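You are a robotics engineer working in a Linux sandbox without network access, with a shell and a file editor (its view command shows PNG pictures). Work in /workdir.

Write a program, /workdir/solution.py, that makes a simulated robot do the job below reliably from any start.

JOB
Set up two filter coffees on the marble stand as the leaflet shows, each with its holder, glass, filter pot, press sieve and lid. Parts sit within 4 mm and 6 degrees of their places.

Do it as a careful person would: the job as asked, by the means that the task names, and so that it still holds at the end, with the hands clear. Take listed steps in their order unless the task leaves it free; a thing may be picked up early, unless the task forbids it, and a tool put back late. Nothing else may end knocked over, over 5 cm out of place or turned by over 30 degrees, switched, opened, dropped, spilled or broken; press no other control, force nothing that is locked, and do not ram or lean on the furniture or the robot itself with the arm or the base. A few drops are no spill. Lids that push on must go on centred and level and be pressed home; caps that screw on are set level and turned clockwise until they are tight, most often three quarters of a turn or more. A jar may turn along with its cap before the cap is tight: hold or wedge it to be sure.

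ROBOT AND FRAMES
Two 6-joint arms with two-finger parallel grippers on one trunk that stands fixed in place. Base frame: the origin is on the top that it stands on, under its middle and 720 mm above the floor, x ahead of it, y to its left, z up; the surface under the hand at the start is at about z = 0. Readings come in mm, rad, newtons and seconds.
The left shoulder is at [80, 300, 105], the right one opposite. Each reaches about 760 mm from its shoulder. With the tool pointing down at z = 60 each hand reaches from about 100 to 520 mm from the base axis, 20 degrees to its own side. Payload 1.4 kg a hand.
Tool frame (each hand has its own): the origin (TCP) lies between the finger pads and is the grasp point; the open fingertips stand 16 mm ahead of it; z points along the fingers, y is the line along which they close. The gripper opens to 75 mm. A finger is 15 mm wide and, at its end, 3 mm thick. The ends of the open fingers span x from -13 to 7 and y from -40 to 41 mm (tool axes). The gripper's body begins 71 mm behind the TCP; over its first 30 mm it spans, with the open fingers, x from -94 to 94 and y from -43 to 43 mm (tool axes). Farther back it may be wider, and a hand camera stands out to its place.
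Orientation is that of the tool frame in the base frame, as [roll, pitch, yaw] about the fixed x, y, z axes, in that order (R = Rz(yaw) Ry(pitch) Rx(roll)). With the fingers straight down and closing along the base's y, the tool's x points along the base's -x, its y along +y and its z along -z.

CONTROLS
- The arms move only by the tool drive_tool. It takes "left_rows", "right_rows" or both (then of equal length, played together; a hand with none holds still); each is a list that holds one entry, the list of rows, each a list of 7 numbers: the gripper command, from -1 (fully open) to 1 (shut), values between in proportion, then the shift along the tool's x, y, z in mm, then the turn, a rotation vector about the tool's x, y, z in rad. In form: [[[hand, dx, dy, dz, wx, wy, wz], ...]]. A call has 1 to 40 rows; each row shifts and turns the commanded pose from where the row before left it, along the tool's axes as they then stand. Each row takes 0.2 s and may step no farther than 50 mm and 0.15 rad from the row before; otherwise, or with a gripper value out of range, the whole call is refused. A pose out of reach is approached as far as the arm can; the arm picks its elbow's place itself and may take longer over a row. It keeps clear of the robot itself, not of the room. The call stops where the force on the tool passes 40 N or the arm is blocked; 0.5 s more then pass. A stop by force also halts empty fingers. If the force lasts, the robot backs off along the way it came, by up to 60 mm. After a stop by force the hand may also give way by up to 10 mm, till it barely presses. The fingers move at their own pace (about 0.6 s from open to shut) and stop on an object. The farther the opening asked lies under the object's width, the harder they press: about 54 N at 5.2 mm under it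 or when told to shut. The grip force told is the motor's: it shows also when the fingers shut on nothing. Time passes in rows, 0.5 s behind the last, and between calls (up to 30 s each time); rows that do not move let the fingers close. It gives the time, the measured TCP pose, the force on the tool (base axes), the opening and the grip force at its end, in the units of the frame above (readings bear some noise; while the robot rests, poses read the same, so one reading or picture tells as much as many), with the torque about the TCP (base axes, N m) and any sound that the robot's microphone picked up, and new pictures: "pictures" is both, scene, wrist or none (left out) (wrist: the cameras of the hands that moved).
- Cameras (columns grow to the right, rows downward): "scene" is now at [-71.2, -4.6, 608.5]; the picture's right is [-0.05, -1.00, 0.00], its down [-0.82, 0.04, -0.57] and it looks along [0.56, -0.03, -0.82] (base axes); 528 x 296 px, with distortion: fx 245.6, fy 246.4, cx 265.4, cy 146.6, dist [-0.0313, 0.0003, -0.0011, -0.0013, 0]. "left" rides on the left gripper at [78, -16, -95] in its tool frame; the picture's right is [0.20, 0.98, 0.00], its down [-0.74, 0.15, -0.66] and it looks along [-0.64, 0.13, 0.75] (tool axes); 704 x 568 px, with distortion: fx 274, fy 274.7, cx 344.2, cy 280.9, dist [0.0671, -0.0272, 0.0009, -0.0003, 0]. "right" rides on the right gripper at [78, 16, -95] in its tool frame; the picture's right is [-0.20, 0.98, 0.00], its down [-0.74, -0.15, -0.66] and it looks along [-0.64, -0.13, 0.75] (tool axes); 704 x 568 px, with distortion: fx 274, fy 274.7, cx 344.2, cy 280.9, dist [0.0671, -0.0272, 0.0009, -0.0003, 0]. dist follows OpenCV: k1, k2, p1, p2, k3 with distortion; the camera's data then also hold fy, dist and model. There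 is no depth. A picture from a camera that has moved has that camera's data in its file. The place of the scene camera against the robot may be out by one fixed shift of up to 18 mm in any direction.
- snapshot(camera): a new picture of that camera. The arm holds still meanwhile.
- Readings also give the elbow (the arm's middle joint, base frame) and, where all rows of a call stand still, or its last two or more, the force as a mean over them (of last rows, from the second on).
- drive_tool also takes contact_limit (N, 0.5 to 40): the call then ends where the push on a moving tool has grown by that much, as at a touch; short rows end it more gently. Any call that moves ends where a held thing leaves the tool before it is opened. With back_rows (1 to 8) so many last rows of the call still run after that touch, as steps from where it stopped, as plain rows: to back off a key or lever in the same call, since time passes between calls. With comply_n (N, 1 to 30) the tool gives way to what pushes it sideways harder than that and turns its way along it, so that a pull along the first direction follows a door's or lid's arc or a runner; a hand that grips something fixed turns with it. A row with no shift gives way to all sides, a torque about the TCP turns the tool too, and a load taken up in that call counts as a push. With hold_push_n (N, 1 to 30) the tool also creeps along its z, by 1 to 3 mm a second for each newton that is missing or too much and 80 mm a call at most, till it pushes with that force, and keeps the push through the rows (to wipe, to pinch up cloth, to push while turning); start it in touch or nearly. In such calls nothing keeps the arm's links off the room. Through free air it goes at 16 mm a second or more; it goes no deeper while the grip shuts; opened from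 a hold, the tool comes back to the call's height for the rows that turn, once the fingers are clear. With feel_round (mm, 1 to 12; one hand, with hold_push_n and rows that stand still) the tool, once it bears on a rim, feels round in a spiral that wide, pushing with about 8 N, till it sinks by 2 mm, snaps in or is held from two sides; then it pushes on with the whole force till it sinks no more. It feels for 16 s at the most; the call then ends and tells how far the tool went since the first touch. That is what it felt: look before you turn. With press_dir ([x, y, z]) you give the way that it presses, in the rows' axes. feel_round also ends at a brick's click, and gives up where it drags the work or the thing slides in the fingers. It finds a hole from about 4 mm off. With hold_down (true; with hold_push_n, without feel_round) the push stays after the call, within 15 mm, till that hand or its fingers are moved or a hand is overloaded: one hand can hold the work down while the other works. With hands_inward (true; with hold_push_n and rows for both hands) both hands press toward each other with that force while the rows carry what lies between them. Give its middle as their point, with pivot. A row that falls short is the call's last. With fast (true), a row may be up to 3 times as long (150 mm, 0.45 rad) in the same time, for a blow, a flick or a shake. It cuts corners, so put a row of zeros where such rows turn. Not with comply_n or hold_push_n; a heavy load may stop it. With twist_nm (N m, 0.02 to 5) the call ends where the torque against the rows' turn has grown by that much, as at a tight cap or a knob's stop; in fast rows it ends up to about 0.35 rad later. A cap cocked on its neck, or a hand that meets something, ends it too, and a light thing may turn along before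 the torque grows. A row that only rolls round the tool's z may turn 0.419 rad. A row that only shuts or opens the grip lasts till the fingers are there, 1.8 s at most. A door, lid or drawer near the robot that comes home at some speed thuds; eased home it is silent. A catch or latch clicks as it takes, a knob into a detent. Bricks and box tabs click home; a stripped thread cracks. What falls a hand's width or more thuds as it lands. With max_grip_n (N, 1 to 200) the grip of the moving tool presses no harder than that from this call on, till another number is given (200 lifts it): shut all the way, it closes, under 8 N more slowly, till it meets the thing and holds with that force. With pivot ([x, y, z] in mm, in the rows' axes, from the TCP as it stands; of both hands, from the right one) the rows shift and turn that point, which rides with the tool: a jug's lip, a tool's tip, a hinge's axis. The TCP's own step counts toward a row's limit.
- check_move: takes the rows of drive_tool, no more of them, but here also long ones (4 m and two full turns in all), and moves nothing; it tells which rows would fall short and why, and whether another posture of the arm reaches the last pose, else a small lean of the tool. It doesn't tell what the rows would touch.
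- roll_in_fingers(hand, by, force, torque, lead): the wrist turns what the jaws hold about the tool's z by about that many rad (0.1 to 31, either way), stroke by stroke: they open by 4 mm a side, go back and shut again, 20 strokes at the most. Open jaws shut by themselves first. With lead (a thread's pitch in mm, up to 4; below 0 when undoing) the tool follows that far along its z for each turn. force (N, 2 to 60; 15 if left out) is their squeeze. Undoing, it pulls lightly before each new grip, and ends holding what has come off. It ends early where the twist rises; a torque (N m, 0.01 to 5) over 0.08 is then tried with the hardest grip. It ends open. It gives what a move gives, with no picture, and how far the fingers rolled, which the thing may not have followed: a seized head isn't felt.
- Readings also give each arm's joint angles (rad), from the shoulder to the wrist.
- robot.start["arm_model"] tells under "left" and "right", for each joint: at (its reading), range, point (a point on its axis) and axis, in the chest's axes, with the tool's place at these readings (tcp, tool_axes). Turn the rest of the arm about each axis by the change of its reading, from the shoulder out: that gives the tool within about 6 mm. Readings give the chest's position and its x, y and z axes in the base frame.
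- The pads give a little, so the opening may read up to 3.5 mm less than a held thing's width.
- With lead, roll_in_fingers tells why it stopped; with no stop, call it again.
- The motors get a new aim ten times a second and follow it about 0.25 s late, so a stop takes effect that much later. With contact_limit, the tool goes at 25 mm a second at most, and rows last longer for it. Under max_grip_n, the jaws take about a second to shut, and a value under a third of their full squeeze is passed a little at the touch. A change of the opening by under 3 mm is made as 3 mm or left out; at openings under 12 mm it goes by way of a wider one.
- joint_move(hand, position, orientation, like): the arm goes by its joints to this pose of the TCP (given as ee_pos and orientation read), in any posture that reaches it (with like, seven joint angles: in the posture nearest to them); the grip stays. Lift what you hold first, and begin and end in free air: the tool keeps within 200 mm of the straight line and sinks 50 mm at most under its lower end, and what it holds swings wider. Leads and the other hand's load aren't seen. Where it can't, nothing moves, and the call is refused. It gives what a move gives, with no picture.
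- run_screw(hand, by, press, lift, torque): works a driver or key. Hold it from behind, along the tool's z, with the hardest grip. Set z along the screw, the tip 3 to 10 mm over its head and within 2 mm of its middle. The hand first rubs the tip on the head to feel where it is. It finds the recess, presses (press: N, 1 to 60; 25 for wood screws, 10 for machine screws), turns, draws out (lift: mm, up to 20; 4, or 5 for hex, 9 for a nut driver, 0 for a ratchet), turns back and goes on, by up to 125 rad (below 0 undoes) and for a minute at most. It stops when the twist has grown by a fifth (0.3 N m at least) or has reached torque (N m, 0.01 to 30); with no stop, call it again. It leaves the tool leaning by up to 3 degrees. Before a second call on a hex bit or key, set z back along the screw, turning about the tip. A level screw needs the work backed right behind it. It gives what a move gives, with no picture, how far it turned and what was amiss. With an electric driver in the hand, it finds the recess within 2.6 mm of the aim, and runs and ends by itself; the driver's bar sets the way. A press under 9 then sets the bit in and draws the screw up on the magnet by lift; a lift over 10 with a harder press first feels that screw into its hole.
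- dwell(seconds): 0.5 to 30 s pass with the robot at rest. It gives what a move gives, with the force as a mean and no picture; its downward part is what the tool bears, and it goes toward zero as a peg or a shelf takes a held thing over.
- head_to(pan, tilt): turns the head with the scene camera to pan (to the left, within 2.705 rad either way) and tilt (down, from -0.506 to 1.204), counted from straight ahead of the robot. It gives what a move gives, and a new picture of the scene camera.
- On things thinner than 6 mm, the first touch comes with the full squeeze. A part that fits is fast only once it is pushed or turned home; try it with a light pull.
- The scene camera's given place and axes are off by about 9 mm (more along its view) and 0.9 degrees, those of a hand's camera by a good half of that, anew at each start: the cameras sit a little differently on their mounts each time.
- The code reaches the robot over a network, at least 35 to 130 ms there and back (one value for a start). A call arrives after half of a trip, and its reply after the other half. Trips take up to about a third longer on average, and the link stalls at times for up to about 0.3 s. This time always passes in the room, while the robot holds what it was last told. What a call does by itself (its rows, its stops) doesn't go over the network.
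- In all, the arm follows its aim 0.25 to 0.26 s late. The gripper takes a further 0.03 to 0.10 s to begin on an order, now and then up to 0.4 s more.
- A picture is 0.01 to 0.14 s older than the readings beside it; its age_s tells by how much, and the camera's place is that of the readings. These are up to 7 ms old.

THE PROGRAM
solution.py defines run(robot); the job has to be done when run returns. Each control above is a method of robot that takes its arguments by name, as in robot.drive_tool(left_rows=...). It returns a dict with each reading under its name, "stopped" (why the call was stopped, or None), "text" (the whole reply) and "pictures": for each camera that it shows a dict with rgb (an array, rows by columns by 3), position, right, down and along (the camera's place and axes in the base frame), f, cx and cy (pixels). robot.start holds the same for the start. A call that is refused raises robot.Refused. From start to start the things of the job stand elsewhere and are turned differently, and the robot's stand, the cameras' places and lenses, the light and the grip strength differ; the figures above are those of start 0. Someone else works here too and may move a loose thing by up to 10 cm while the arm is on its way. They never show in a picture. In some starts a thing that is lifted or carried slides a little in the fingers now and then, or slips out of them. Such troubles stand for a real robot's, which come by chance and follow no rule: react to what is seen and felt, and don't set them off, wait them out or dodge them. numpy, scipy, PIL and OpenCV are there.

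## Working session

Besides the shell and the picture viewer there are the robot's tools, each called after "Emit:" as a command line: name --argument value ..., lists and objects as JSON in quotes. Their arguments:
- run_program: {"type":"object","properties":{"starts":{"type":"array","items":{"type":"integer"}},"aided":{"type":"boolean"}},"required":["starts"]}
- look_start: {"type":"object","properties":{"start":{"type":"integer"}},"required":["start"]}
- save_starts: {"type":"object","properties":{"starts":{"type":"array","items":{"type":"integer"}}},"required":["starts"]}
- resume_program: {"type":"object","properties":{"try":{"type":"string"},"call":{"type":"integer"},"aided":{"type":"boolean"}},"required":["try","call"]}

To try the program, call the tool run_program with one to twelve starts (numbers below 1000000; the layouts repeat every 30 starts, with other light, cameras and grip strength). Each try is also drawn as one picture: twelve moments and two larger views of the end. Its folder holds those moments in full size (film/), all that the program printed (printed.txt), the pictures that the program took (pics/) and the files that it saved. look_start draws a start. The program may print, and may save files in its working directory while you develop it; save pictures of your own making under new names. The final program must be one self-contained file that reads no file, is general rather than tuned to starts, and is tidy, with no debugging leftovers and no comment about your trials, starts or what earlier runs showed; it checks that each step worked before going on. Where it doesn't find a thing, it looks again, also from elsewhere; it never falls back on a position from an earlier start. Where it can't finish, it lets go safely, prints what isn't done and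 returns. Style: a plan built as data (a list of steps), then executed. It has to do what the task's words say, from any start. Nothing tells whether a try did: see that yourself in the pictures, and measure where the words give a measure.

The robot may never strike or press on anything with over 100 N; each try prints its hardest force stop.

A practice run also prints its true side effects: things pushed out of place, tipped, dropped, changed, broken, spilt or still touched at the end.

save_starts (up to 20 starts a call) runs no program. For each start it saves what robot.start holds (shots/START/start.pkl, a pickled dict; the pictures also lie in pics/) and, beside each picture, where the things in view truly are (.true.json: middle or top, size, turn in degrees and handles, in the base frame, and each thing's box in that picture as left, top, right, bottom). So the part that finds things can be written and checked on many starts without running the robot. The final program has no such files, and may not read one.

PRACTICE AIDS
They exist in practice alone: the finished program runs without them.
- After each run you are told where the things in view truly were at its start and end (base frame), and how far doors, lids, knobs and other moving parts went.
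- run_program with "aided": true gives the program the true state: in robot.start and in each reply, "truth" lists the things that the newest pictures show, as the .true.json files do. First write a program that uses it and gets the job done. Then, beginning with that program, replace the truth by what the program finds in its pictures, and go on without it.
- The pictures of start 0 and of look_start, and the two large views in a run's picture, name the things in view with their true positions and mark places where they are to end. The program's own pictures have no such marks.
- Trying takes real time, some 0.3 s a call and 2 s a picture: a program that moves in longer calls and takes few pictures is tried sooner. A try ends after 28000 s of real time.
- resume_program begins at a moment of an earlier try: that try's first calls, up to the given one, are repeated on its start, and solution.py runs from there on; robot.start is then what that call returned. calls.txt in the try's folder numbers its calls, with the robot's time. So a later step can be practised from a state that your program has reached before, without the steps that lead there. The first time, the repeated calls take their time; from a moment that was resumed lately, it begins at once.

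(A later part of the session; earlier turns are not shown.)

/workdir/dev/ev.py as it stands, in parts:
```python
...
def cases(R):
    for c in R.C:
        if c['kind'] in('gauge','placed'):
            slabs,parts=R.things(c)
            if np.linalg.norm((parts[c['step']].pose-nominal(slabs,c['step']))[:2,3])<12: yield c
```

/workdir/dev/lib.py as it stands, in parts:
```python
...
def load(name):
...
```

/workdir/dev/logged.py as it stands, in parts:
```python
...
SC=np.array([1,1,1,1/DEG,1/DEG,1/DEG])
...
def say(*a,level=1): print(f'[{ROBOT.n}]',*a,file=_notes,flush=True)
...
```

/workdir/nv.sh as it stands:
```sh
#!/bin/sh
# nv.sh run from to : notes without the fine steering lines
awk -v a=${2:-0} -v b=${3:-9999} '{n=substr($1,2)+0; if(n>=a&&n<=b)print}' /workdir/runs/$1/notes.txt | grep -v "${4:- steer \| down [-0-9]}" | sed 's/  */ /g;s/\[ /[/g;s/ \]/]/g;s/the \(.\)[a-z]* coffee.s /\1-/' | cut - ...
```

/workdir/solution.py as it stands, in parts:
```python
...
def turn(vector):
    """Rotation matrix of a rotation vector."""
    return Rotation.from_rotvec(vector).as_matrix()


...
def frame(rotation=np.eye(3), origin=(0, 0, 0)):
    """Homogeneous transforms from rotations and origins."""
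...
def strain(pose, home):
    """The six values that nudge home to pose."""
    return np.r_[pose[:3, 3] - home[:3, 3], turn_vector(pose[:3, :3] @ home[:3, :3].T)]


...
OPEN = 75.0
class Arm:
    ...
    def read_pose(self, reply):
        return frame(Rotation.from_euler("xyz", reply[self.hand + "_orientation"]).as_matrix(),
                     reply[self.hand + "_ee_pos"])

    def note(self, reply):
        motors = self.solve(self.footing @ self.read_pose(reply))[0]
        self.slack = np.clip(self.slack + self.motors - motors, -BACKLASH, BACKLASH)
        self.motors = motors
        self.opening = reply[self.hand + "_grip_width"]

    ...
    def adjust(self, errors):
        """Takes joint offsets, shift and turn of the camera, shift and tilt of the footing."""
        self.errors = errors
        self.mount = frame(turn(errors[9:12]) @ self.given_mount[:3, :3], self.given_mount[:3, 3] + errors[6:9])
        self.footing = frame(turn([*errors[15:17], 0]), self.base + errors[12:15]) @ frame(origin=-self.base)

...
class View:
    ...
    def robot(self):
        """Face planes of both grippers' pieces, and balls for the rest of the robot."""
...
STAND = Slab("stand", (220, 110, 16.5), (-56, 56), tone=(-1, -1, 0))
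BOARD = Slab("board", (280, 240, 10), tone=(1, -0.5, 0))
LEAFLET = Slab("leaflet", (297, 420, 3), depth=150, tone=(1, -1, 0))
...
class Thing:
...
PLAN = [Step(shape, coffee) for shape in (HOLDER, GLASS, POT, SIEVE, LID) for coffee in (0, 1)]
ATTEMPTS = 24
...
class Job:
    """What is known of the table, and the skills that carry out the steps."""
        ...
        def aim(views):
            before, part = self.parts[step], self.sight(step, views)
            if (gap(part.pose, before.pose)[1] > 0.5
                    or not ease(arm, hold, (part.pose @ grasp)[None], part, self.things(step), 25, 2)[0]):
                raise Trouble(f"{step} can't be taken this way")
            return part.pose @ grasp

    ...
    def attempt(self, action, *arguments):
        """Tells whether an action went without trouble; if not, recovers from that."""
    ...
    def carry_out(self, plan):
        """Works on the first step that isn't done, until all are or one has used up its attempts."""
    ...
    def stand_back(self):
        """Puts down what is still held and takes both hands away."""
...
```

```bash
cd /workdir && cat src/d_shapes.py src/e_fit.py
```

```text
# ---------------------------------------------------------------- shapes (mm, origin under the middle)

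def spaced(a, b, pitch):
    """Points along a segment, with its direction at each."""
    a, b = np.asarray(a, float), np.asarray(b, float)
    count = max(2, int(round(np.linalg.norm(b - a) / pitch)))
    share = (np.arange(count)[:, None] + 0.5) / count
    return a + share * (b - a), np.tile(unit(b - a), (count, 1))


def circle(radius, height, pitch):
    """Points round a level circle, with its direction at each."""
    angle = np.linspace(0, 2 * np.pi, max(10, int(2 * np.pi * radius / pitch)), endpoint=False)
    out = np.column_stack([np.cos(angle), np.sin(angle), 0 * angle])
    return radius * out + height * UP, np.cross(UP, out)


def flanks(points, along, eye, radius, weight):
    """The outlines of a round wire, given its middle line; a wire without thickness is one edge."""
    side = radius * unit(np.cross(along, eye - points))
    return [(points + sign * side, along, weight) for sign in (1, -1)[:1 + bool(radius)]]


def stack_edges(pieces):
    """Joins (points, directions, weight) pieces."""
    return (np.vstack([piece[0] for piece in pieces]), np.vstack([piece[1] for piece in pieces]),
            np.repeat([piece[2] for piece in pieces], [len(piece[0]) for piece in pieces]))


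def behind_hull(faces, eye, points):
    """Which points a convex body, given by its face planes, hides from the eye."""
    start = points @ faces[:, :3].T + faces[:, 3]
    rate = (eye - points) @ faces[:, :3].T
    cut = -start / np.where(np.abs(rate) < 1e-9, 1e-9, rate)
    return np.where(rate < 0, cut, 0).max(1).clip(0) < np.where(rate >= 0, cut, 1).min(1).clip(max=1)


@dataclass(frozen=True)
class Round:
    """A turned part. All outlines are (radius, height) pairs."""
    name: str
    solid: tuple            # its section, from the axis below to the axis above
    rings: tuple            # (radius, height, rounding, weight) of the circles that show as edges
    walls: tuple            # (lower end, upper end, weight) of the walls whose outline shows
    drums: tuple            # (outer, inner radius, lower, upper height) of tubes that enclose it
    plain: float            # the fit score from which it counts as seen
    wire: tuple = ()        # the handle's middle line, in the x-z plane; slots in the wall go with it
    clear: bool = False     # whether its far side shows through

    @property
    def radius(self):
        return max(r for r, _ in self.solid)

    @property
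    def height(self):
        return max(z for _, z in self.solid)

    @cached_property
    def blocks(self):
        handle = [(38, 0, 31, 9, 0, 17, 2.5, 0)] if self.wire else []
        return np.array([(0, 0, (z0 + z1) / 2, 0, 0, (z1 - z0) / 2, r, bore) for r, bore, z0, z1 in self.drums] + handle)

    @cached_property
    def balls(self):
        """Small balls (x, y, z, radius) that outline it."""
        rims = [circle(r - 3, z, 14)[0] for r, _, z0, z1 in self.drums
                for z in np.linspace(z0 + 2, z1 - 2, 2 + int((z1 - z0) / 30))]
        points = np.vstack(rims + [[(x, 0, z)] for x, z in self.wire])
        return np.column_stack([points, np.full(len(points), 3.0)])

    def edges(self, eye, pitch):
        pieces = [piece for r, z, rounding, weight in self.rings
                  for piece in flanks(*circle(r, z, pitch), eye, rounding, weight)]
        away, bearing = np.hypot(eye[0], eye[1]), np.arctan2(eye[1], eye[0])
        for (r0, z0), (r1, z1), weight in self.walls:
            graze = (r0 + (r1 - r0) / (z1 - z0) * (eye[2] - z0)) / max(away, 1e-6)
            for sign in (-1, 1):
                out = spin(2, bearing + sign * np.arccos(np.clip(graze, -1, 1)))[:, 0]
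                pieces.append((*spaced(r0 * out + z0 * UP, r1 * out + z1 * UP, pitch), weight * (abs(graze) < 0.95)))
        for (x0, z0), (x1, z1) in zip(self.wire, self.wire[1:]):
            pieces += flanks(*spaced((x0, 0, z0), (x1, 0, z1), pitch), eye, WIRE_RADIUS, 1.0)
        if self.wire:
            radius, width, low, high = SLOT
            corners = [(radius, side * width / 2, z) for side, z in ((-1, low), (1, low), (1, high), (-1, high))]
            slots = frame(spin(2, SLOT_ANGLES[np.cos(SLOT_ANGLES - bearing) * away > radius + 0.3 * away]))
            for a, b in zip(corners, np.roll(corners, -1, 0)):
                pieces.append((*(carry(slots, v).reshape(-1, 3) for v in spaced(a, b, 1.2 * pitch)), 0.7))
        return stack_edges(pieces)

    def hides(self, eye, points):
        section = np.array(self.solid, float)
        r0, z0 = section[:-1].T
        rise = np.diff(section[:, 1])
        rise = np.where(np.abs(rise) < 0.02, 0.02, rise)
        flare = np.diff(section[:, 0]) / rise
        way = unit(eye - points)
        here = r0 + flare * (points[:, 2:] - z0)
        growth = flare * way[:, 2:]
        a = dot(way[:, :2], way[:, :2])[:, None] - growth ** 2
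        b = dot(way[:, :2], points[:, :2])[:, None] - here * growth
        c = dot(points[:, :2], points[:, :2])[:, None] - here ** 2
        root = np.sqrt(np.maximum(b * b - a * c, 0))
        hidden = np.zeros(len(points), bool)
        for sign in (-1, 1):
            reach = (sign * root - b) / np.where(np.abs(a) < 1e-9, 1e-9, a)
            share = (points[:, 2:] + reach * way[:, 2:] - z0) / rise
            hidden |= ((root > 0) & (reach > 0) & (share > 0) & (share < 1)).any(1)
        return hidden


@dataclass(frozen=True)
class Slab:
    """A flat box, perhaps with round sockets in its top."""
    name: str
    size: tuple
    sockets: tuple = ()
    depth: float = 0.0      # how much room under it is taken as well
    tone: tuple = ()        # the mix of brightness, warmth and greenness in which it exceeds the table
    plain = 0.55
    clear = False

    @property
    def height(self):
        return self.size[2]

    @cached_property
    def blocks(self):
        x, y, z = np.array(self.size) / 2
        return np.array([(0, 0, z - self.depth / 2, x, y, z + self.depth / 2, 0, 0)])

    def corners(self, height):
        return np.array([[-1, -1, 0], [1, -1, 0], [1, 1, 0], [-1, 1, 0]]) * self.size / 2 + height * UP

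    def edges(self, eye, pitch):
        pieces = []
        for height in (0, self.size[2]):
            corners = self.corners(height)
            pieces += [(*spaced(a, b, 1.5 * pitch), 1.0) for a, b in zip(corners, np.roll(corners, -1, 0))]
        for x in self.sockets:
            for height in (self.size[2], SOCKET_FLOOR):
                points, along = circle(SOCKET_RADIUS, height, pitch)
                exit_point = points + (eye - points) * ((self.size[2] - height) / (eye[2] - height))
                seen = np.hypot(exit_point[:, 0] + x * (self.size[2] - height) / (height - eye[2]),
                                exit_point[:, 1]) < SOCKET_RADIUS + 0.01
                pieces.append((points[seen] + (x, 0, 0), along[seen], 1.0))
        return stack_edges(pieces)

    def hides(self, eye, points):
        half = np.array(self.size) / 2
        faces = np.column_stack([np.vstack([np.eye(3), -np.eye(3)]), -np.r_[half[:2], 2 * half[2], half[:2], 0]])
        hidden = behind_hull(faces, eye, points)
        top = points + (eye - points) * ((self.size[2] - points[:, 2:]) / (eye[2] - points[:, 2:]))
        for x in self.sockets:
            hidden &= np.hypot(top[:, 0] - x, top[:, 1]) > SOCKET_RADIUS
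        return hidden


WIRE_RADIUS = 1.8
SLOT, SLOT_ANGLES = (29.8, 3.8, 14.8, 27), np.arange(0, 360, 20) * DEG    # radius, width, lower and upper end
SOCKET_RADIUS, SOCKET_FLOOR = 30.8, 8.0
STAND = Slab("stand", (220, 110, 16.5), (-56, 56), tone=(-1, -1, 0))
BOARD = Slab("board", (280, 240, 10), tone=(1, -0.5, 0))
LEAFLET = Slab("leaflet", (297, 420, 3), depth=150, tone=(1, -1, 0))
HOLDER = Round("holder",
               solid=((0, 0), (28.5, 0), (29.1, 4), (29.1, 34.8), (27.2, 34.8), (27.2, 4), (0, 4)),
               rings=((28.3, 34.3, 1.7, 1), (30, 4.8, 0, 0.7), (29.2, 0.6, 0, 0.7)),
               walls=(((29.4, 5), (29.8, 33), 0.7),),
               drums=((29.8, 0, 0, 11), (29.8, 27, 11, 36)), plain=0.5,
               wire=((30.2, 15.5), (47.7, 23), (48.8, 44.5), (42.8, 46.8), (36.5, 44.7), (30.7, 34.5)))
GLASS = Round("glass",
              solid=((0, 0), (24, 0), (25.3, 38), (29, 68), (29, 80), (26.5, 80), (21.8, 8), (0, 8)),
              rings=((29.1, 79.5, 0, 1), (29, 77, 0, 1), (23.7, 0.3, 0, 0.5), (21.8, 8, 0, 0.7)),
              walls=(((24.7, 2), (25.4, 36), 1), ((26, 42), (29, 66), 1), ((29, 68), (29, 76), 1)),
              drums=((25.5, 0, 0, 40), (29, 0, 40, 80)), plain=0.42, clear=True)
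POT = Round("pot",
            solid=((0, 0), (23.7, 0), (23.7, 8.3), (32.2, 8.3), (32.2, 9.8), (28.3, 11.5), (28.3, 57.3), (26.2, 57.3),
                   (26.2, 22), (0, 22)),
            rings=((25.7, 58, 0, 1), (28.4, 57.3, 0, 0.7), (29.3, 51, 0, 0.6), (32.7, 10.6, 0, 1), (32.3, 8, 0, 0.6),
                   (28.9, 12.6, 0, 0.5), (24, 0.8, 0, 0.5)),
            walls=(((28.7, 13), (29, 55), 0.7),),
            drums=((24.5, 0, 0, 22), (32.5, 0, 7, 11), (29, 25.7, 11, 58)), plain=0.52)
SIEVE = Round("sieve",
              solid=((0, 0), (23.9, 0), (24.3, 3.4), (2.4, 3.4), (2.4, 20.5), (6.3, 20.5), (6.3, 32.5), (5.4, 33.6), (0, 33.6)),
              rings=((24.8, 3.9, 0, 1), (23.9, 0.1, 0, 0.6), (6.2, 34.1, 0, 1), (7.1, 33.3, 0, 0.7), (6.8, 20.8, 0, 1)),
              walls=(((6.7, 21), (6.9, 32), 1), ((2.7, 5), (2.7, 20), 0.7)),
              drums=((24.5, 0, 0, 4), (6.5, 0, 4, 34)), plain=0.5)
LID = Round("lid",
            solid=((0, 7), (21.5, 7), (21.5, 0), (23.7, 0), (23.7, 7.5), (29.5, 7.5), (29.5, 8.7), (6.3, 15.5), (7, 30.5),
                   (5.3, 31.6), (0, 31.6)),
            rings=((30.1, 9.4, 0, 1), (5.8, 32.3, 0, 1), (6.4, 16.9, 0, 1), (24.2, 0.8, 0, 0.6)),
            walls=(((7.4, 19), (7.6, 30), 1),),
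            drums=((24.5, 0, 0, 7), (30, 0, 7, 11), (7.5, 0, 11, 32)), plain=0.52)
PARTS = (HOLDER, GLASS, POT, SIEVE, LID)

FINGER = np.array([[-5, 0, 15], [6, 0, 15], [-5, 3, 15], [6, 3, 15], [-57, 0, -57], [8, 0, -57],
                   [-25, 8, -15], [8, 8, -15]])
FINGER_ROOT = np.array([[-25, 0, -15], [8, 0, -15], [-25, 8, -15], [8, 8, -15], [8, 23, -50], [-57, 23, -50],
                        *itertools.product((-93, 8), (0, 23), (-58, -70))])
FINGER_OUTLINE = (((-38.25, 0.72, -27.12), (-6.68, 0.09, 13.65)), ((6.77, 2.91, 11.88), (6.96, 6.88, -11.05)),
                  ((6.97, 7.62, -13.76), (7.12, 21.92, -48.08)))     # the edges that the hand's own camera sees
PALM = np.array(list(itertools.product((-94, 10), (-50, 50), (-200, -69))))


def gripper_bodies(opening):
    """Corner points of the convex pieces of the gripper, in the tool frame."""
    return [(body + (0, opening / 2, 0)) * (1, side, 1) for side in (-1, 1) for body in (FINGER, FINGER_ROOT)] + [PALM]


# ---------------------------------------------------------------- fitting shapes to pictures

@dataclass(eq=False)
class Thing:
    shape: object
    pose: np.ndarray
    score: float = 0.0

    @property
    def middle(self):
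        return self.pose[:3, 3] + self.pose[:3, 2] * self.shape.height / 2

    @property
    def tilt(self):
        return np.arccos(np.clip(self.pose[2, 2], -1, 1))

    def is_seen(self, expected):
        """Whether its fit shows it plainly, or faintly but just where it was expected."""
        return self.score > self.shape.plain - 0.12 * (np.linalg.norm(self.middle - expected.middle) < 4)


def leeway(shifts, turns, axes=np.eye(3), lever=np.zeros(3)):
    """Six likely errors of a pose, as columns: shifts (mm) along some axes, and turns (degrees) about them.

    The lever leads from the middle of the turns to the origin of the pose."""
    turning = axes * turns * DEG
    return np.block([[axes * shifts, np.cross(turning.T, lever).T], [np.zeros((3, 3)), turning]])


UNKNOWN = leeway((3, 3, 2.5), (6, 6, 6))
LEANING = leeway((3, 3, 1), (2, 2, 4))
ASKEW = leeway((5, 5, 4), (9, 9, 4))
RESTING = leeway((3, 3, 0.5), (0.4, 0.4, 4))
STACKED = leeway((1.2, 1.2, 0.2), (0.2, 0.2, 0.7))
LYING_FLAT = leeway((30, 30, 0.1), (0.03, 0.03, 10))
EDGE_TRUST = 0.2        # neighbouring points of an edge share most of their errors


def sample(image, pixels):
    """Bilinear values of an image at pixels of shape (n, m, 2)."""
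    pixels = pixels.astype(np.float32)
    return cv2.remap(image, pixels[..., 0], pixels[..., 1], cv2.INTER_LINEAR)


def hides_own(shape, eye, points):
    return shape.hides(eye, points + 0.8 * unit(eye - points)) & (not shape.clear)


def visible_edges(view, shape, pose, others=(), pitch=2.5):
    """The edge points of a shape that a view can show: points, directions, weights."""
    eye = view.pose[:3, 3]
    local_eye = carry(inverse(pose), eye[None])[0]
    points, along, weight = shape.edges(local_eye, pitch)
    keep = (weight > 0) & ~hides_own(shape, local_eye, points)
    world = carry(pose, points)
    keep &= view.shows(world)
    for other in others:
        back = inverse(other.pose)
        keep &= ~other.shape.hides(carry(back, eye[None])[0], carry(back, world + 0.8 * unit(eye - world)))
    return points[keep], along[keep], weight[keep]


def edge_normals(view, world, along):
    pixels = view.project(world)
    step = unit(view.project(world + 0.1 * along) - pixels)
    return pixels, np.stack([-step[..., 1], step[..., 0]], -1)


def edge_terms(view, pose, edges, window):
    """Normal equations for a shift and a turn of the shape about its origin, with its score.

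    The last two values are the summed evidence and the summed weight of the edge points."""
    points, along, weight = edges
    world = carry(pose, points)
    pixels, normals = edge_normals(view, world, along @ pose[:3, :3].T)
    offsets = np.linspace(-2.5, 2.5, 21) * window
    across = pixels[:, None] + offsets[:, None] * normals[:, None]
    contrast = contrast_across(sample(view.tensor, across), normals[:, None])
    pull = (contrast / (contrast.max(1, keepdims=True) + 0.03)) ** 2 * np.exp(-0.5 * (offsets / window) ** 2)
    miss = pull @ offsets / (pull.sum(1) + 1e-9)
    trust = EDGE_TRUST * weight * pull.max(1) / (0.3 + window) ** 2
    gain = np.column_stack([dot(view.project(world + 0.1 * axis) - pixels, normals) * 10 for axis in np.eye(3)])
    slope = np.hstack([gain, np.cross(world - pose[:3, 3], gain)])
    evidence = saturate(contrast[:, np.abs(offsets) <= 0.8].max(1))
    return slope.T @ (slope * trust[:, None]), slope.T @ (trust * miss), weight @ evidence, weight.sum()


def refine(thing, views, windows, give, others=(), start=None):
    """The thing moved within a leeway until its edges lie on the pictures' edges, for each window (pixels)."""
    pose, tie = thing.pose if start is None else start, np.linalg.inv(give @ give.T)
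    evidence = total = 0
    for window in windows:
        seen = [(view, visible_edges(view, thing.shape, pose, others)) for view in views]
        seen = [(view, edges) for view, edges in seen if len(edges[0]) > 8]
        if not seen:
            return Thing(thing.shape, pose)
        for _ in range(4):
            normal, pull, evidence, total = map(sum, zip(*(edge_terms(v, pose, e, window) for v, e in seen)))
            pose = nudged(pose, 1.4 * np.linalg.solve(normal + tie, pull - tie @ strain(pose, thing.pose)))
    return Thing(thing.shape, pose, evidence / (total + 5))


def fit_mount(arm, views):
    """Finds how a camera sits on its gripper, from the outline of the open fingers in the mean of its views."""
    blend = copy(views[0])
    blend.rgb = sum(view.rgb / np.float32(len(views)) for view in views)
    outline = np.array(FINGER_OUTLINE) + (0, OPEN / 2, 0)
    edges = stack_edges([(*spaced(a, b, 1), 1.0) for a, b in (*outline, *outline * (1, -1, 1))])
    give, pose = leeway((4, 4, 4), (0.35, 0.35, 0.35), lever=(blend.tool - blend.pose)[:3, 3]), blend.tool
    tie = np.linalg.inv(give @ give.T)
    for window in np.geomspace(16, 1, 30):
        normal, pull, evidence, total = edge_terms(blend, pose, edges, window)
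        pose = nudged(pose, np.linalg.solve(normal + tie, pull - tie @ strain(pose, blend.tool)))
    say(f'mount {evidence/total:.2f} {strain(inverse(pose)@blend.pose,arm.mount)*SC}')  #dev
    if evidence > 0.6 * total:
        arm.given_mount = inverse(pose) @ blend.pose
        arm.spread[6:12] = [0.5] * 3 + [0.15 * DEG] * 3
        arm.adjust(arm.errors)
    for view in views:
        view.update()


def align(views, windows, things=(), gives=(), pairs=(), arms=(), play=0.12 * DEG, others=()):
    """Adjusts the views, the things and, if given, the arms' errors together, one round for each window.

    Matched rays are to meet and the things' edges to lie on the pictures' edges, within about that
    many pixels. Each thing is tied by its leeway to the pose it came with."""
    size, count = len(ARM_SPREAD), len(views) + len(things)
    homes = [thing.pose for thing in things]
    give = block_diag(play * np.eye(6 * len(views)), *gives, *(np.diag(arm.spread) for arm in arms))
    tie = np.linalg.inv(give @ give.T)
    for window in windows:
        normal, pull = np.zeros((6 * count, 6 * count)), np.zeros(6 * count)

        def add(a, b, terms):
            index = np.r_[6 * a:6 * a + 6, 6 * b:6 * b + 6]
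            normal[np.ix_(index, index)] += terms[0]
            pull[index] += terms[1]

        for a, b, rays_a, rays_b in pairs:
            add(a, b, match_terms(views[a], views[b], rays_a, rays_b, 0.4 * window))
        sums = np.zeros((len(things), 2))
        for (i, view), (k, thing) in itertools.product(enumerate(views), enumerate(things)):
            edges = visible_edges(view, thing.shape, thing.pose, [t for t in (*things, *others) if t is not thing])
            if len(edges[0]) > 8:
                own, own_pull, *evidence = edge_terms(view, thing.pose, edges, window)
                link = np.hstack([-np.eye(6), np.eye(6)])
                link[:3, 3:6] = np.cross(np.eye(3), thing.pose[:3, 3] - view.pose[:3, 3])
                add(i, len(views) + k, (link.T @ own @ link, link.T @ own_pull))
                sums[k] += evidence
        for thing, (evidence, total) in zip(things, sums):
            thing.score = evidence / (total + 5)
        slopes = np.eye(6 * count, len(tie))
        for i, view in enumerate(views):
            own = view.arm.camera_slopes(view.arm.true_joints(view.motors))
            slopes[6 * i:6 * i + 6, 6 * i:6 * i + 6] = own[:, :6]
            if arms:
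                first = 6 * count + size * arms.index(view.arm)
                slopes[6 * i:6 * i + 6, first:first + size] = own
        state = np.concatenate([view.play for view in views] + [strain(t.pose, h) for t, h in zip(things, homes)]
                               + [arm.errors - ARM_USUAL for arm in arms])
        step = np.linalg.solve(slopes.T @ normal @ slopes + tie, slopes.T @ pull - tie @ state)
        for k, arm in enumerate(arms):
            arm.adjust(arm.errors + step[6 * count + size * k:][:size])
        for thing, own in zip(things, step[6 * len(views):6 * count].reshape(-1, 6)):
            thing.pose = nudged(thing.pose, own)
        for view, own in zip(views, step[:6 * count].reshape(-1, 6)):
            view.play = view.play + own
            view.update()


def calibrate(views, arms):
    """Finds the errors of arms and cameras from the spots that several views show; returns these matches."""
    for arm in arms:
        fit_mount(arm, [view for view in views if view.arm is arm])
    for band, windows in ((0.2, (40, 3, 16)), (0.06, (12, 2, 10)), (0.015, (4, 1, 8))):
        pairs = match_views(views, band)
        align(views, np.geomspace(*windows), pairs=pairs, arms=arms, play=0.05 * DEG)
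    return pairs
```

```bash
cd /workdir && cat src/h_find.py
```

```text
# ---------------------------------------------------------------- finding things

AREA = ((80, 640), (-660, 660))
LEAFLET_LEAN = 63 * DEG
VIEW_PLAY = 0.2 * DEG


def area_grid(pitch, area=AREA):
    return np.stack(np.meshgrid(*(np.arange(*ends, pitch) for ends in area), indexing="ij"), -1).astype(float)


def ground_gradients(views, height, tone, pitch):
    """The gradient (x, y, 2) of a mix of the tones over a level plane, averaged over the views."""
    grid = area_grid(pitch)
    points = np.concatenate([grid, np.full(grid.shape[:2] + (1,), height)], -1)
    total, weights = 0.0, 0.1
    for view in views:
        distance = np.linalg.norm(points - view.pose[:3, 3], axis=-1)
        seen = distance < 600
        seen[seen] = view.shows(points[seen])
        weight = ndimage.binary_erosion(seen, iterations=3) * np.minimum(1, (330 / distance) ** 3)
        mix = sample(cv2.GaussianBlur(view.tones @ np.float32(tone), (0, 0), 1.0), view.project(points))
        gradient = np.stack(np.gradient(cv2.GaussianBlur(mix, (0, 0), 0.8)), -1)
        gradient /= np.sqrt(1 + dot(gradient, gradient)[..., None] / 0.15 ** 2)
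        total, weights = total + weight[..., None] * gradient, weights + weight
    return (total / weights[..., None]).astype(np.float32)


def find_outlines(views, slab, yaws, count=1, taken=(), corners=None, pitch=4.0):
    """Poses of a slab's level outline, clear of things already taken, inside which its tone rises most."""
    gradients, grid = ground_gradients(views, slab.height, slab.tone, pitch), area_grid(pitch)
    corners = corners or slab.corners(0)[[0, 1, 2, 3, 0]]
    room = thing_gap(taken, np.concatenate([grid, np.broadcast_to((5, 0), grid.shape)], -1)[..., None, :])
    gradients[room < 8] = 0
    sides = [spaced(a, b, pitch / 2) for a, b in zip(corners, corners[1:])]
    points, inward = np.vstack([s[0] for s in sides]), np.cross(UP, np.vstack([s[1] for s in sides]))
    distances = np.linalg.norm(points, axis=1)
    half, fits, poses = int(distances.max() / pitch) + 2, [], []
    for yaw in yaws:
        kernel = np.zeros((2 * half + 1, 2 * half + 1, 2), np.float32)
        cells = np.round(points @ spin(2, yaw).T / pitch).astype(int) + half
        np.add.at(kernel, (cells[:, 0], cells[:, 1]), (inward @ spin(2, yaw).T)[:, :2])
        fits.append(sum(cv2.filter2D(gradients[..., axis], -1, kernel[..., axis], borderType=cv2.BORDER_CONSTANT)
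                        for axis in (0, 1)))
    fits = np.array(fits) * (room > 0.7 * distances.min())
    for _ in range(count):
        k, i, j = np.unravel_index(fits.argmax(), fits.shape)
        poses.append(frame(spin(2, yaws[k]), [*grid[i, j], 0]))
        fits[:, np.linalg.norm(grid - grid[i, j], axis=-1) < 1.9 * distances.min()] = 0
    return poses


def find_slabs(views):
    """The leaflet, the stand and the two boards: all paler or darker than the table, and less warm."""
    half = LEAFLET.size[1] / 2
    foot, = find_outlines(views, LEAFLET, np.arange(-30, 31) * DEG, corners=[(0, half, 0), (0, -half, 0)])
    slabs = [Thing(LEAFLET, foot @ frame(spin(1, -LEAFLET_LEAN)) @ frame(origin=(LEAFLET.size[0] / 2, 0, 0)))]
    for shape, count in ((STAND, 1), (BOARD, 2)):
        poses = find_outlines(views, shape, np.arange(0, 180, 2) * DEG, count, slabs)
        slabs += [Thing(shape, pose) for pose in sorted(poses, key=lambda pose: -pose[1, 3])]
    return slabs


@lru_cache(None)
def templates(shape, count=48):
    """Points and directions of a part's edges as seen from its x side, for each 10 degrees off its axis."""
    out = []
    for angle in (np.arange(18) + 0.5) * 10 * DEG:
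        eye = 280 * spin(1, angle)[:, 2] + shape.height / 2 * UP
        points, along, weight = replace(shape, wire=()).edges(eye, 1.5)
        weight = weight * ~hides_own(shape, eye, points)
        chosen = np.searchsorted(np.cumsum(weight), (np.arange(count) + 0.5) / count * weight.sum())
        out.append(np.vstack([points[chosen] - shape.height / 2 * UP, along[chosen]]).T.astype(np.float32))
    return out


def template_fits(shape, view, middles, axes):
    """For a part with each of these middles and axes: its weighted agreement with a view, and that weight."""
    towards, fits = view.pose[:3, 3] - middles, np.zeros((len(middles), 2), np.float32)
    distance = np.linalg.norm(towards, axis=1)
    near = np.flatnonzero(distance < 520)
    near = near[view.shows(middles[near], 20)]
    bins = (np.arccos(np.clip(dot(unit(towards[near]), axes[near]), -0.999, 1)) / (10 * DEG)).astype(int)
    height, width = view.rgb.shape[:2]
    for k in np.unique(bins):
        own = near[bins == k]
        side = unit(np.cross(axes[own], towards[own]))
        turned = view.pose[:3, :3].T @ np.stack([np.cross(side, axes[own]), side, axes[own]], -1)
        local = (turned.astype(np.float32).reshape(-1, 3) @ templates(shape)[k]).reshape(len(own), 3, 2, -1)
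        points = local[:, :, 0] - (towards[own] @ view.pose[:3, :3]).astype(np.float32)[..., None]
        flat = points[:, :2] / points[:, 2:]
        way = local[:, :2, 1] - flat * local[:, 2:, 1]
        direction = (np.arctan2(way[:, 1], way[:, 0]) * (8 / np.pi) + 8.5).astype(np.int32) & 7
        r2 = flat[:, 0] ** 2 + flat[:, 1] ** 2
        gain = 1 + r2 * (float(view.dist[0]) + r2 * float(view.dist[1]))
        column, row = ((flat[:, i] * gain * float(view.focal[i]) + float(view.centre[i] + 0.5))
                       .clip(0, size - 1).astype(np.int32) for i, size in enumerate((width, height)))
        fits[own, 1] = np.minimum(1, (300 / distance[own]) ** 3)
        fits[own, 0] = fits[own, 1] * view.edge_maps.take((direction * height + row) * width + column).mean(1) / 127
    return fits


def rough_scores(shape, views, middles, axes):
    """How well a part with each of these middles and axes agrees with the views."""
    sums = sum((in_blocks(partial(template_fits, shape, view), 7000, middles, axes) for view in views),
               np.tile((0, 0.6), (len(middles), 1)))
    return sums[:, 0] / sums[:, 1]


@lru_cache(None)
def rests(shape):
    """(tilt of the axis, height of the middle) for each way that a part can lie on a plane, upright first."""
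    section = np.array([(side * r, z - shape.height / 2) for r, z in shape.solid for side in (-1, 1)])
    hull, out = ConvexHull(section), []
    for (a, b), (nr, nz, offset) in zip(section[hull.simplices], hull.equations):
        if nr > -1e-6 and (a @ (nz, -nr)) * (b @ (nz, -nr)) < 0:
            out.append((np.arctan2(abs(nr), -nz), -offset))
    return sorted(out)


def settled(thing, grounds, within=1):
    """A part laid exactly as it would rest on one of some level grounds, if it nearly does; and its leeway."""
    axis = thing.pose[:3, 2]
    off, tilt, height = min((max(abs(thing.tilt - tilt) / (4.5 * DEG), abs(thing.middle[2] - ground - height) / 3.5),
                             tilt, ground + height) for tilt, height in rests(thing.shape) for ground in grounds)
    if off > within:
        return thing, LEANING
    wanted = np.cos(tilt) * UP + np.sin(tilt) * unit(axis * (1, 1, 0))
    origin = np.array([*thing.middle[:2], height]) - wanted * thing.shape.height / 2
    return Thing(thing.shape, frame(swing(axis, wanted) @ thing.pose[:3, :3], origin), thing.score), RESTING


def resting_places(shape, spots, slabs, tilt, height):
    """Middles and axes of a part that rests over these spots, on or against the slabs, in this way."""
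    spots = np.column_stack([spots, np.zeros(len(spots))])
    ground, edge, outward = np.zeros(len(spots)), np.full(len(spots), 999.0), np.zeros(spots.shape)
    for slab in slabs:
        local = carry(inverse(slab.pose), spots)[:, :2]
        beyond = np.abs(local) - np.array(slab.shape.size[:2]) / 2
        away = np.where(beyond.max(1, keepdims=True) > 0, beyond.clip(0), beyond == beyond.max(1, keepdims=True))
        nearer = beyond.max(1) < edge
        edge[nearer], outward[nearer] = beyond.max(1)[nearer], (unit(away * np.sign(local)) @ slab.pose[:3, :2].T)[nearer]
        ground[beyond.max(1) < 3] = slab.shape.height
    level = spots + (ground + height)[:, None] * UP
    if 0.1 < tilt < 3:
        axes = spin(2, np.arange(0, 360, 15) * DEG) @ spin(1, tilt)[:, 2]
        return np.repeat(level, len(axes), 0), np.tile(axes, (len(level), 1))
    middles, axes = [level], [np.tile(UP, (len(level), 1))]
    rim = (edge > -12) & (edge < shape.radius + 8)
    for lean in np.array([5, 11, 17, 23]) * DEG:
        middles.append(spots[rim] + (0.9 * shape.radius * np.sin(lean) + height * np.cos(lean)) * UP)
        axes.append(np.cos(lean) * UP + np.sin(lean) * outward[rim])
    return np.vstack(middles), np.vstack(axes) * np.cos(tilt)


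def near_views(views, point, count=7):
    """The nearest views that show a point."""
    showing = [view for view in views if view.shows(point[None], 10)[0]]
    return sorted(showing, key=lambda view: np.linalg.norm(view.pose[:3, 3] - point))[:count]


def bare(thing):
    """A part without its handle and slots."""
    return Thing(replace(thing.shape, wire=()), thing.pose) if thing.shape.wire else thing


def with_handle(shape, pose, views, others):
    """The pose of a part turned about its axis till the slots, and then the handle, fit the views."""
    def evidence(turned, beyond):
        seen = [(view, visible_edges(view, shape, turned, others, 3)) for view in views]
        seen = [(view, [values[edges[0][:, 0] > beyond] for values in edges]) for view, edges in seen]
        terms = [edge_terms(view, turned, edges, 1)[2:] for view, edges in seen if len(edges[0])]
        return sum(found - 0.35 * total for found, total in terms)

    pose = max(pose @ frame(spin(2, np.arange(-10, 10, 2) * DEG)), key=lambda turned: evidence(turned, -np.inf))
    poses = pose @ frame(spin(2, SLOT_ANGLES))
    return poses[np.argmax([evidence(turned, shape.radius + 2.5) for turned in poses] + 6 * (SLOT_ANGLES == 0))]


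def search(shape, views, area, slabs, taken, ways, count):
    """The likeliest places of a part in an area, beside things already taken, each fitted to the views."""
    places = []
    for tilt, height in ways:
        spots = area_grid(6 if 0.1 < tilt < 3 else 4, area).reshape(-1, 2)
        balls = np.column_stack([spots, np.broadcast_to((20, 0), spots.shape)])[:, None]
        places.append(np.float32(resting_places(shape, spots[thing_gap(taken, balls) > 14], slabs, tilt, height)))
    middles, axes = places = np.concatenate(places, 1)
    scores, found = rough_scores(shape, views, middles, axes), []
    for _ in range(count * (len(scores) > 0)):
        best = scores.argmax()
        pose = frame(swing(UP, axes[best] + (1e-9, 0, 0)), middles[best]) @ frame(origin=-shape.height / 2 * UP)
        fitted = refine(bare(Thing(shape, pose)), near_views(views, middles[best]), (2.5, 1.5, 1), UNKNOWN, taken)
        found.append(Thing(shape, fitted.pose, fitted.score))
        scores[np.linalg.norm(middles - middles[best], axis=1) < 22] = -1
    return found


def overlap(a, b):
    return np.linalg.norm((a.middle - b.middle)[:2]) < 0.8 * (a.shape.radius + b.shape.radius)


def find_parts(views, wanted, area, slabs, taken, any_way=False, margin=0):
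    """Parts of the wanted shapes, as many as are listed of each, that the views show in an area.

    The glasses come after the plainer parts, which might pass for them; what they hide comes last."""
    found = []

    def lacking(shape):
        return wanted.count(shape) > [thing.shape for thing in found].count(shape)

    for shapes, count in (((HOLDER, POT, SIEVE, LID), 6), ((GLASS,), 8), (PARTS, 20)):
        likely = [thing for shape in filter(lacking, shapes) for thing in
                  search(shape, views, area, slabs, [*taken, *found],
                         rests(shape)[:None if any_way else 1 + shape.clear], count)]
        for thing in sorted(likely, key=lambda thing: -thing.score):
            plain = thing.score > thing.shape.plain + margin
            if plain and lacking(thing.shape) and not any(overlap(thing, other) for other in found):
                found.append(thing)
    for thing in found:
        if thing.shape.wire:
            near, others = near_views(views, thing.middle), [*taken, *(t for t in found if t is not thing)]
            thing.pose = with_handle(thing.shape, thing.pose, near, others)
            thing.pose = refine(thing, near, (1.3, 1), LEANING, others).pose
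    return found


def track(thing, views, give, others):
    """A part fitted anew, within a few times its leeway from its last pose; a handle may be anywhere round it."""
    draws = np.random.default_rng(0).normal(size=(20000, 6)) * np.linspace(0.7, 2.5, 20000)[:, None]
    steps = draws @ give.T
    poses = frame(turn(steps[:, 3:]) @ thing.pose[:3, :3], thing.pose[:3, 3] + steps[:, :3])
    middles = carry(poses, thing.shape.height / 2 * UP[None])[:, 0]
    scores = rough_scores(thing.shape, views, middles, poses[:, :3, 2]) - 0.001 * dot(draws, draws)
    starts = [thing.pose]
    for _ in range(2):
        best = scores.argmax()
        starts.append(frame(swing(thing.pose[:3, 2], poses[best, :3, 2]) @ thing.pose[:3, :3], poses[best, :3, 3]))
        scores[np.linalg.norm(middles - middles[best], axis=1) < 3] = -1
    fits = [refine(bare(thing), views, (3, 2, 1.3, 1), give, others, start) for start in starts]
    best = max(fits, key=lambda fit: fit.score - 0.002 * np.sum(np.linalg.solve(give, strain(fit.pose, thing.pose)) ** 2))
    if not thing.shape.wire:
        return best
    turned = inverse(best.pose) @ with_handle(thing.shape, best.pose, views, others)
    return refine(Thing(thing.shape, thing.pose @ turned), views, (1.5, 1), give, others, best.pose @ turned)


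def register(view, point, things, others, reach=10):
    """Turns a view by the few pixels that lay the edges of some things near a point on the picture's."""
    seen = [(thing.pose, visible_edges(view, thing.shape, thing.pose, [t for t in others if t is not thing]))
            for thing in things]
    world = np.vstack([carry(pose, edges[0]) for pose, edges in seen] + [point])
    along = np.vstack([edges[1] @ pose[:3, :3].T for pose, edges in seen] + [UP])
    weight = np.concatenate([edges[2] for _, edges in seen] + [[0]]) / (1 + dot(world - point, world - point) / 90 ** 2)
    pixels, normals = edge_normals(view, world, along)
    gain = np.stack([(view.project(world + 0.1 * axis) - pixels) * 10 for axis in np.eye(3)], -1)
    slopes = view.arm.camera_slopes(view.arm.true_joints(view.motors))[:, :6]
    flow = -gain @ (slopes[:3] + np.cross(slopes[3:].T, (world - view.pose[:3, 3])[:, None]).swapaxes(1, 2))
    shifts = area_grid(1, [(-reach, reach + 1)] * 2).reshape(-1, 2)
    plays = shifts @ np.linalg.pinv(flow[-1]).T
    moved = (pixels[..., None] + flow @ plays.T + 0.5).clip(0, np.array(view.rgb.shape[1::-1])[:, None] - 1).astype(int)
    direction = (np.arctan2(-normals[:, 0], normals[:, 1]) * (8 / np.pi) + 8.5).astype(int) & 7
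    fit = weight @ view.edge_maps[direction[:, None], moved[:, 1], moved[:, 0]] / (127 * weight.sum() + 1e3)
    view.play = view.play + plays[np.argmax(fit - 0.0004 * dot(shifts, shifts))]
    view.update()


def measure(part, give, bases, views, others):
    """A part fitted anew against the stand and the parts under it, which are fitted anew with it."""
    if bases:
        for view in views:
            register(view, part.middle, bases, [part, *others])
        align(views, (2, 1.5), bases, [STACKED] * len(bases), play=VIEW_PLAY, others=[part])
    part = track(part, views, give, others)
    align(views, (2, 1.5, 1.2, 1, 1, 1), [part, *bases], [give] + [STACKED] * len(bases), play=VIEW_PLAY,
          others=[thing for thing in others if thing not in bases])
    return part
```

View /workdir/runs/021_start25/film.png

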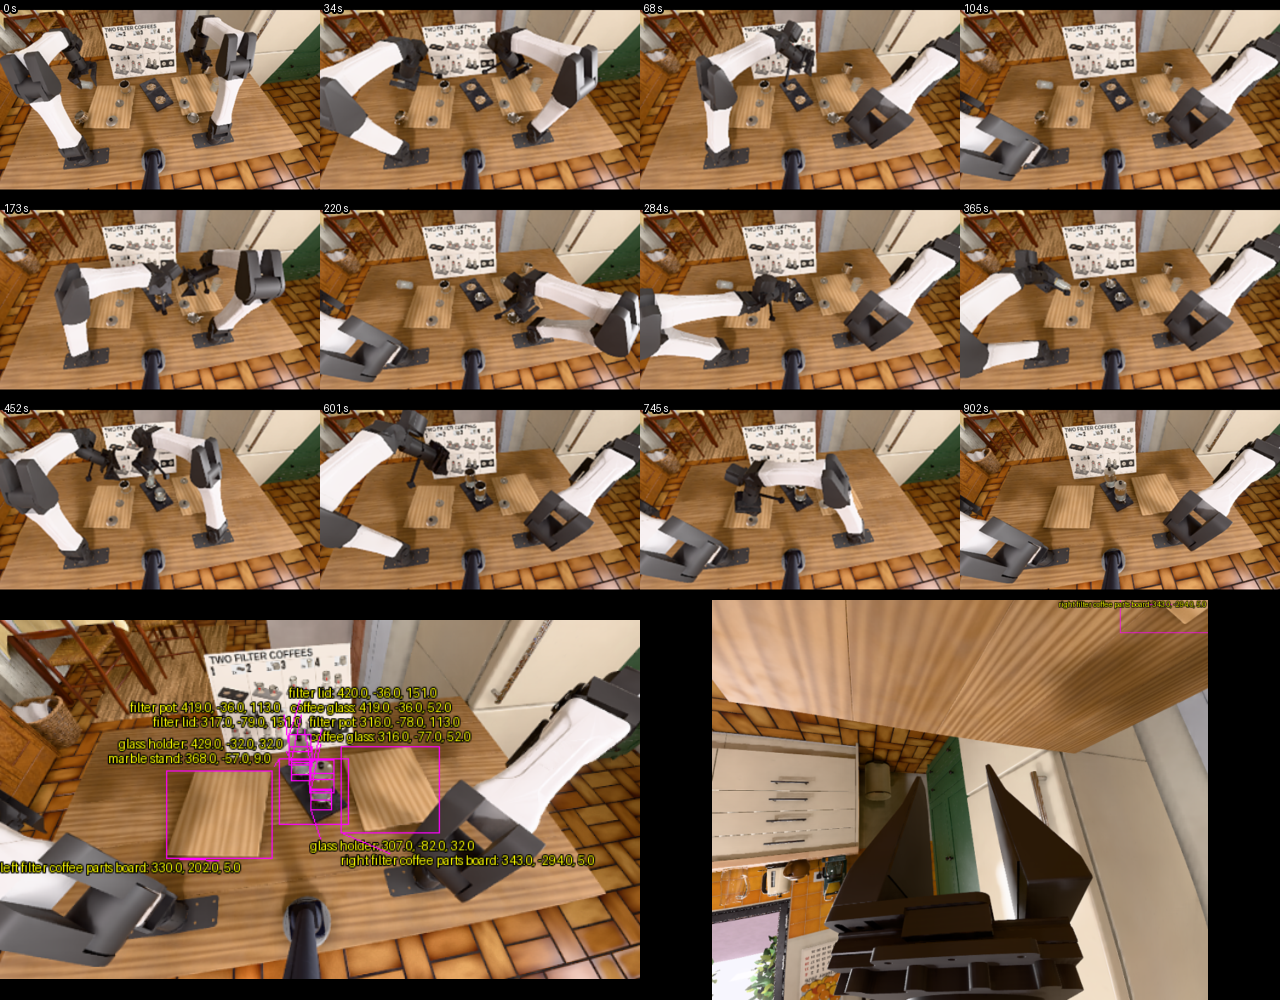

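```bash
cd /workdir && cat dev/cs.py; cat dev/sabotage.py; ./nv.sh 019_start25 55 80 | cut -c1-200; sed -n 55,75p runs/019_start25/calls.txt | cut -c1-160
```

```text
exec(open('/workdir/dev/vw.py').read())
def stream(p):
    f=open(p,'rb');out=[]
    try:
        while True: out.append(pickle.load(f))
    except EOFError: return out
class Run:
    def __init__(s,name):
        s.name=name;s.L=stream(f'/workdir/runs/{name}/log.pkl');s.C=stream(f'/workdir/runs/{name}/cases.pkl')
        s.arms=Rig(Fake(s.L[0])).arms;s.state=[]
        for d in s.L:
            if 'left_ee_pos' in d:
                for a in s.arms: a.note(d)
            s.state.append([(a.motors,a.slack,a.opening) for a in s.arms])
    def views(s,c,play=True):
        for a,m in zip(s.arms,c.get('mounts',())): a.given_mount=m
        for a,e in zip(s.arms,c['errors']): a.adjust(e)
        V=[]
        for call,hand,p in c['views']:
            for a,st in zip(s.arms,s.state[call]): a.motors,a.slack,a.opening=st
            k=HANDS.index(hand);pic=dict(s.L[call]['pictures'][hand]);pic['rgb']=cv2.imdecode(pic['png'],1)
            v=View(pic,s.arms[k]);v.play=p*play;v.update();v.call=call;V.append(v)
        return V
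    def things(s,c):
        return [Thing(sh,*p) for sh,p in zip((LEAFLET,STAND,BOARD,BOARD),c['slabs'])],{k:Thing(PLAN[k].shape,*p) for k,p in c['parts'].items()}
    def at(s,call): return [c for c in s.C if c['call']==call][-1]
    def truth(s,c,thing,near=None):
        T=[o for o in s.L[c['call']].get('truth') or [] if NAMES.get(o['name']) is thing.shape]
        return min(T,key=lambda o:np.linalg.norm(o['centre']-thing.middle)) if T else None
def centre(t): return carry(t.pose,np.array([[9.8*(t.shape is HOLDER),0,dict(holder=24,glass=40,pot=29,sieve=17,lid=16,stand=8.5,board=5,leaflet=0)[t.shape.name]]]))[0]
class Fake:
    Refused=RuntimeError
    def __init__(s,start): s.start=start
def job_at(R,call,grip=None):
    c=[c for c in R.C if c['call']<=call][-1];J=Job(Fake(R.L[0]));J.slabs,parts=R.things(c)
    J.parts={PLAN[k]:p for k,p in parts.items()};J.lost=set(PLAN)-set(J.parts);J.done={PLAN[k] for k in c['done']}
    for a,m in zip(J.arms,c.get('mounts',())): a.given_mount=m
    for k,(a,e) in enumerate(zip(J.arms,c['errors'])):
        a.adjust(e)
        if c['loads'][k] is not None: a.step=PLAN[c['step']];a.load=Thing(a.step.shape,c['loads'][k]);a.hold=USUAL_HOLD[a.step.shape]
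        if grip and R.state[grip][k][2]<70 and R.L[grip][a.hand+'_gripper_force']>5:
            a.motors,a.slack,a.opening=R.state[grip][k];a.step=PLAN[c['step']];a.hold=USUAL_HOLD[a.step.shape];a.load=gripped(a.step.shape,a.hold,inverse(a.pose)@J.parts[a.step].pose)
        a.motors,a.slack,a.opening=R.state[call][k]
    return J
def why(space,q):
    tool,points,_=space.arm.chain(q);hand=placed_balls(tool,space.hand);whole=np.vstack([hand,link_balls(points,2,4,50)]);points[0,2]=20
    d={'table':(whole[:,2]-whole[:,3]).min(),'self':ball_gap(hand,link_balls(points,0,2,42)),**{t.shape.name+str(i):thing_gap([t],whole) for i,t in enumerate(space.things)}}
    if space.other is not None: d['other']=ball_gap(whole,space.other)
    return ' '.join(f'{k} {v:.0f}' for k,v in sorted(d.items(),key=lambda kv:kv[1])[:3])


def topple(job,step,tilt):
    part=job.parts[step];sh=step.shape;hold=WIDE_HOLD[sh];things=job.things(step)
    def eases(pose,rise): return np.array([ease(a,hold,pose@grasps(hold),Thing(sh,pose),things,rise) for a in job.arms])
    here=eases(part.pose,25);spots=[p[:3,3] for p in stopover_poses(Thing(POT,np.eye(4)),things,job.arms,np.random.default_rng(0),2)][:4]
    t=tilt*DEG;h0=max(r*np.sin(t)+(sh.height/2-z)*np.cos(t) for r,z in sh.solid)+7*(sh is HOLDER and tilt>120)
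    for h in (h0+2,h0+10,h0+20):
        W=[]
        for s in spots:
            for yaw in np.arange(0,360,60)*DEG:
                roll=np.pi if part.tilt<0.5 else np.arctan2(part.pose[2,1],-part.pose[2,0])
                pose=frame(spin(2,yaw)@spin(1,t),s+h*UP)@frame(spin(2,roll),-sh.height/2*UP)
                W.append((*best_grasp(sh,here,eases(pose,25)),pose))
        w,(k,l,hd),pose=max(W,key=lambda x:x[0])
        if w>0.12: break
    say('SAB',step,tilt,h,w)
    if w<=0: return
    arm=job.arms[k];job.take(step,arm,hold,grasps(hold)[l,hd])
    tools,_=job.holds(arm,pose,20);job.travel(arm,arm.solve(shifted(tools[:6],20*UP))[0]);job.rig.slide(arm,shifted(arm.pose,-16*UP))
    job.release(arm);job.lose(step);job.locate(step)
    say('SAB landed',job.parts[step].tilt/DEG)
_carry=Job.carry_out
SAB={(375,5):[(LID,1,100),(LID,0,98),(SIEVE,0,95)],(277,-20):[(HOLDER,1,85),(POT,0,95),(POT,0,172)],(324,91):[(HOLDER,0,85),(HOLDER,0,160),(LID,1,100)]}
def carry_out(job,plan):
    c=[o['centre'] for o in ROBOT.start['truth'] if 'stand' in o['name']]
    for k,todo in SAB.items():
        if c and np.linalg.norm(np.subtract(c[0][:2],k))<1.5:
            for x in todo:
                job.attempt(topple,job,Step(*x[:2]),x[2])
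                for a in job.arms:
                    if a.load: job.attempt(job.set_down,a)
    _carry(job,plan)
Job.carry_out=carry_out
[57] fit | holder 0.77 [0.6 0.4 -0.] | stand 0.87 [-0.2 0.1 0.1]
[57] placed 0.31 [1.18 0.76 0.01 -0.08 -0.64 1.41] below []
[57] r-holder try 1
[57] plan 0.44 right lean 10 tilt 0 direct
[59] sight holder 0.13 moved [-2.74 -1.47 -1.88] tilt 0.0
[59] !! r-holder is not where it was
[60] r-holder try 2
[66] found r-holder 0.82 [147.94 -246.39 19.26] tilt 0
[66] r-holder try 3
[66] plan 0.30 right lean -10 tilt 0 stopover [200. -560. 0.] [0. 0. 1.]
[68] sight holder 0.80 moved [0.5 -0.19 -1.85] tilt 0.1
[69] !! a move was cut short: out of reach
[70] r-holder try 4
[70] plan 0.15 right lean -10 tilt 0 stopover [260. -520. 0.] [0. 0. 1.]
[71] sight holder 0.80 moved [0.27 0.16 -0.01] tilt 0.1
[72] !! a move was cut short: out of reach
[73] r-holder try 5
[73] plan 0.08 right lean -10 tilt 0 stopover [200. -480. 0.] [0. 0. 1.]
[74] sight holder 0.81 moved [-0.07 -0.1 0.] tilt 0.1
[75] !! a move was cut short: out of reach
[76] r-holder try 6
[76] plan 0.04 right lean -10 tilt 0 stopover [200. -560. 0.] [0. 0. 1.]
[77] sight holder 0.81 moved [0.24 0.03 -0.01] tilt 0.1
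[78] !! a move was cut short: out of reach
[79] r-holder try 7
[79] plan 0.03 right lean -30 tilt 0 stopover [260. -520. 0.] [0. 0. 1.]
[80] sight holder 0.80 moved [0.63 -0.07 0.09] tilt 0.0
55 199.4 s drive_tool
56 201.6 s drive_tool
57 202.4 s drive_tool
58 212.2 s drive_tool
59 219.8 s drive_tool
60 222.9 s drive_tool
61 229.0 s drive_tool
62 237.7 s drive_tool
63 238.5 s drive_tool
64 242.2 s drive_tool
65 246.7 s drive_tool
66 250.0 s drive_tool
67 272.1 s drive_tool
68 279.1 s drive_tool
69 281.4 s drive_tool
70 284.1 s drive_tool
71 297.7 s drive_tool
72 299.9 s drive_tool
73 302.6 s drive_tool
74 316.3 s drive_tool
75 318.4 s drive_tool
```

```bash
cd /workdir && cat > dev/resume.py <<'EOF'


# dev harness: picks up the state of an earlier try at a call
RESUME=('019_start25',66)
def _stream(p):
    f=open(p,'rb');out=[]
    try:
        while True: out.append(pickle.load(f))
    except EOFError: return out
def _run(robot):
    name,call=RESUME;L=_stream(f'/workdir/runs/{name}/log.pkl');C=_stream(f'/workdir/runs/{name}/cases.pkl')
    now=robot.start;robot.start=L[0];J=Job(robot);c=[c for c in C if c['call']<=call][-1]
    J.slabs=[Thing(sh,*p) for sh,p in zip((LEAFLET,STAND,BOARD,BOARD),c['slabs'])]
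    J.parts={PLAN[k]:Thing(PLAN[k].shape,*p) for k,p in c['parts'].items()};J.lost=set(PLAN)-set(J.parts);J.done={PLAN[k] for k in c['done']}
    for a,m,e in zip(J.arms,c['mounts'],c['errors']):
        a.given_mount=m;a.adjust(e)
        for d in L[1:call+1]:
            for row in (d['call'][1].get(a.hand+'_rows') or [[]])[0]:
                a.aim=a.aim@frame(turn(row[4:]),row[1:4]);a.wanted_opening=(1-row[0])*OPEN/2
            a.note(d)
        print(a.hand,strain(a.aim,a.read_pose(now))*SC,a.wanted_opening,strain(a.read_pose(L[call]),a.read_pose(now))*SC)
    J.rig.reply=now
    J.carry_out(PLAN[:2] if SHORT else PLAN);J.stand_back();print([str(s) for s in J.done])
SHORT=True
Job.review=lambda job:None
_co=Job.carry_out
def _c(job,plan):
    while step:=next((s for s in plan if s not in job.done),None):
        if job.tries[step]==ATTEMPTS: return
        job.tries[step]+=1;say(f'{step} try {job.tries[step]}');job.attempt(job.work_on,step)
Job.carry_out=_c
EOF
cat src/[a-j]_*.py dev/logged.py dev/resume.py > solution.py && python -m py_compile solution.py && echo ok
```

```text
ok
```

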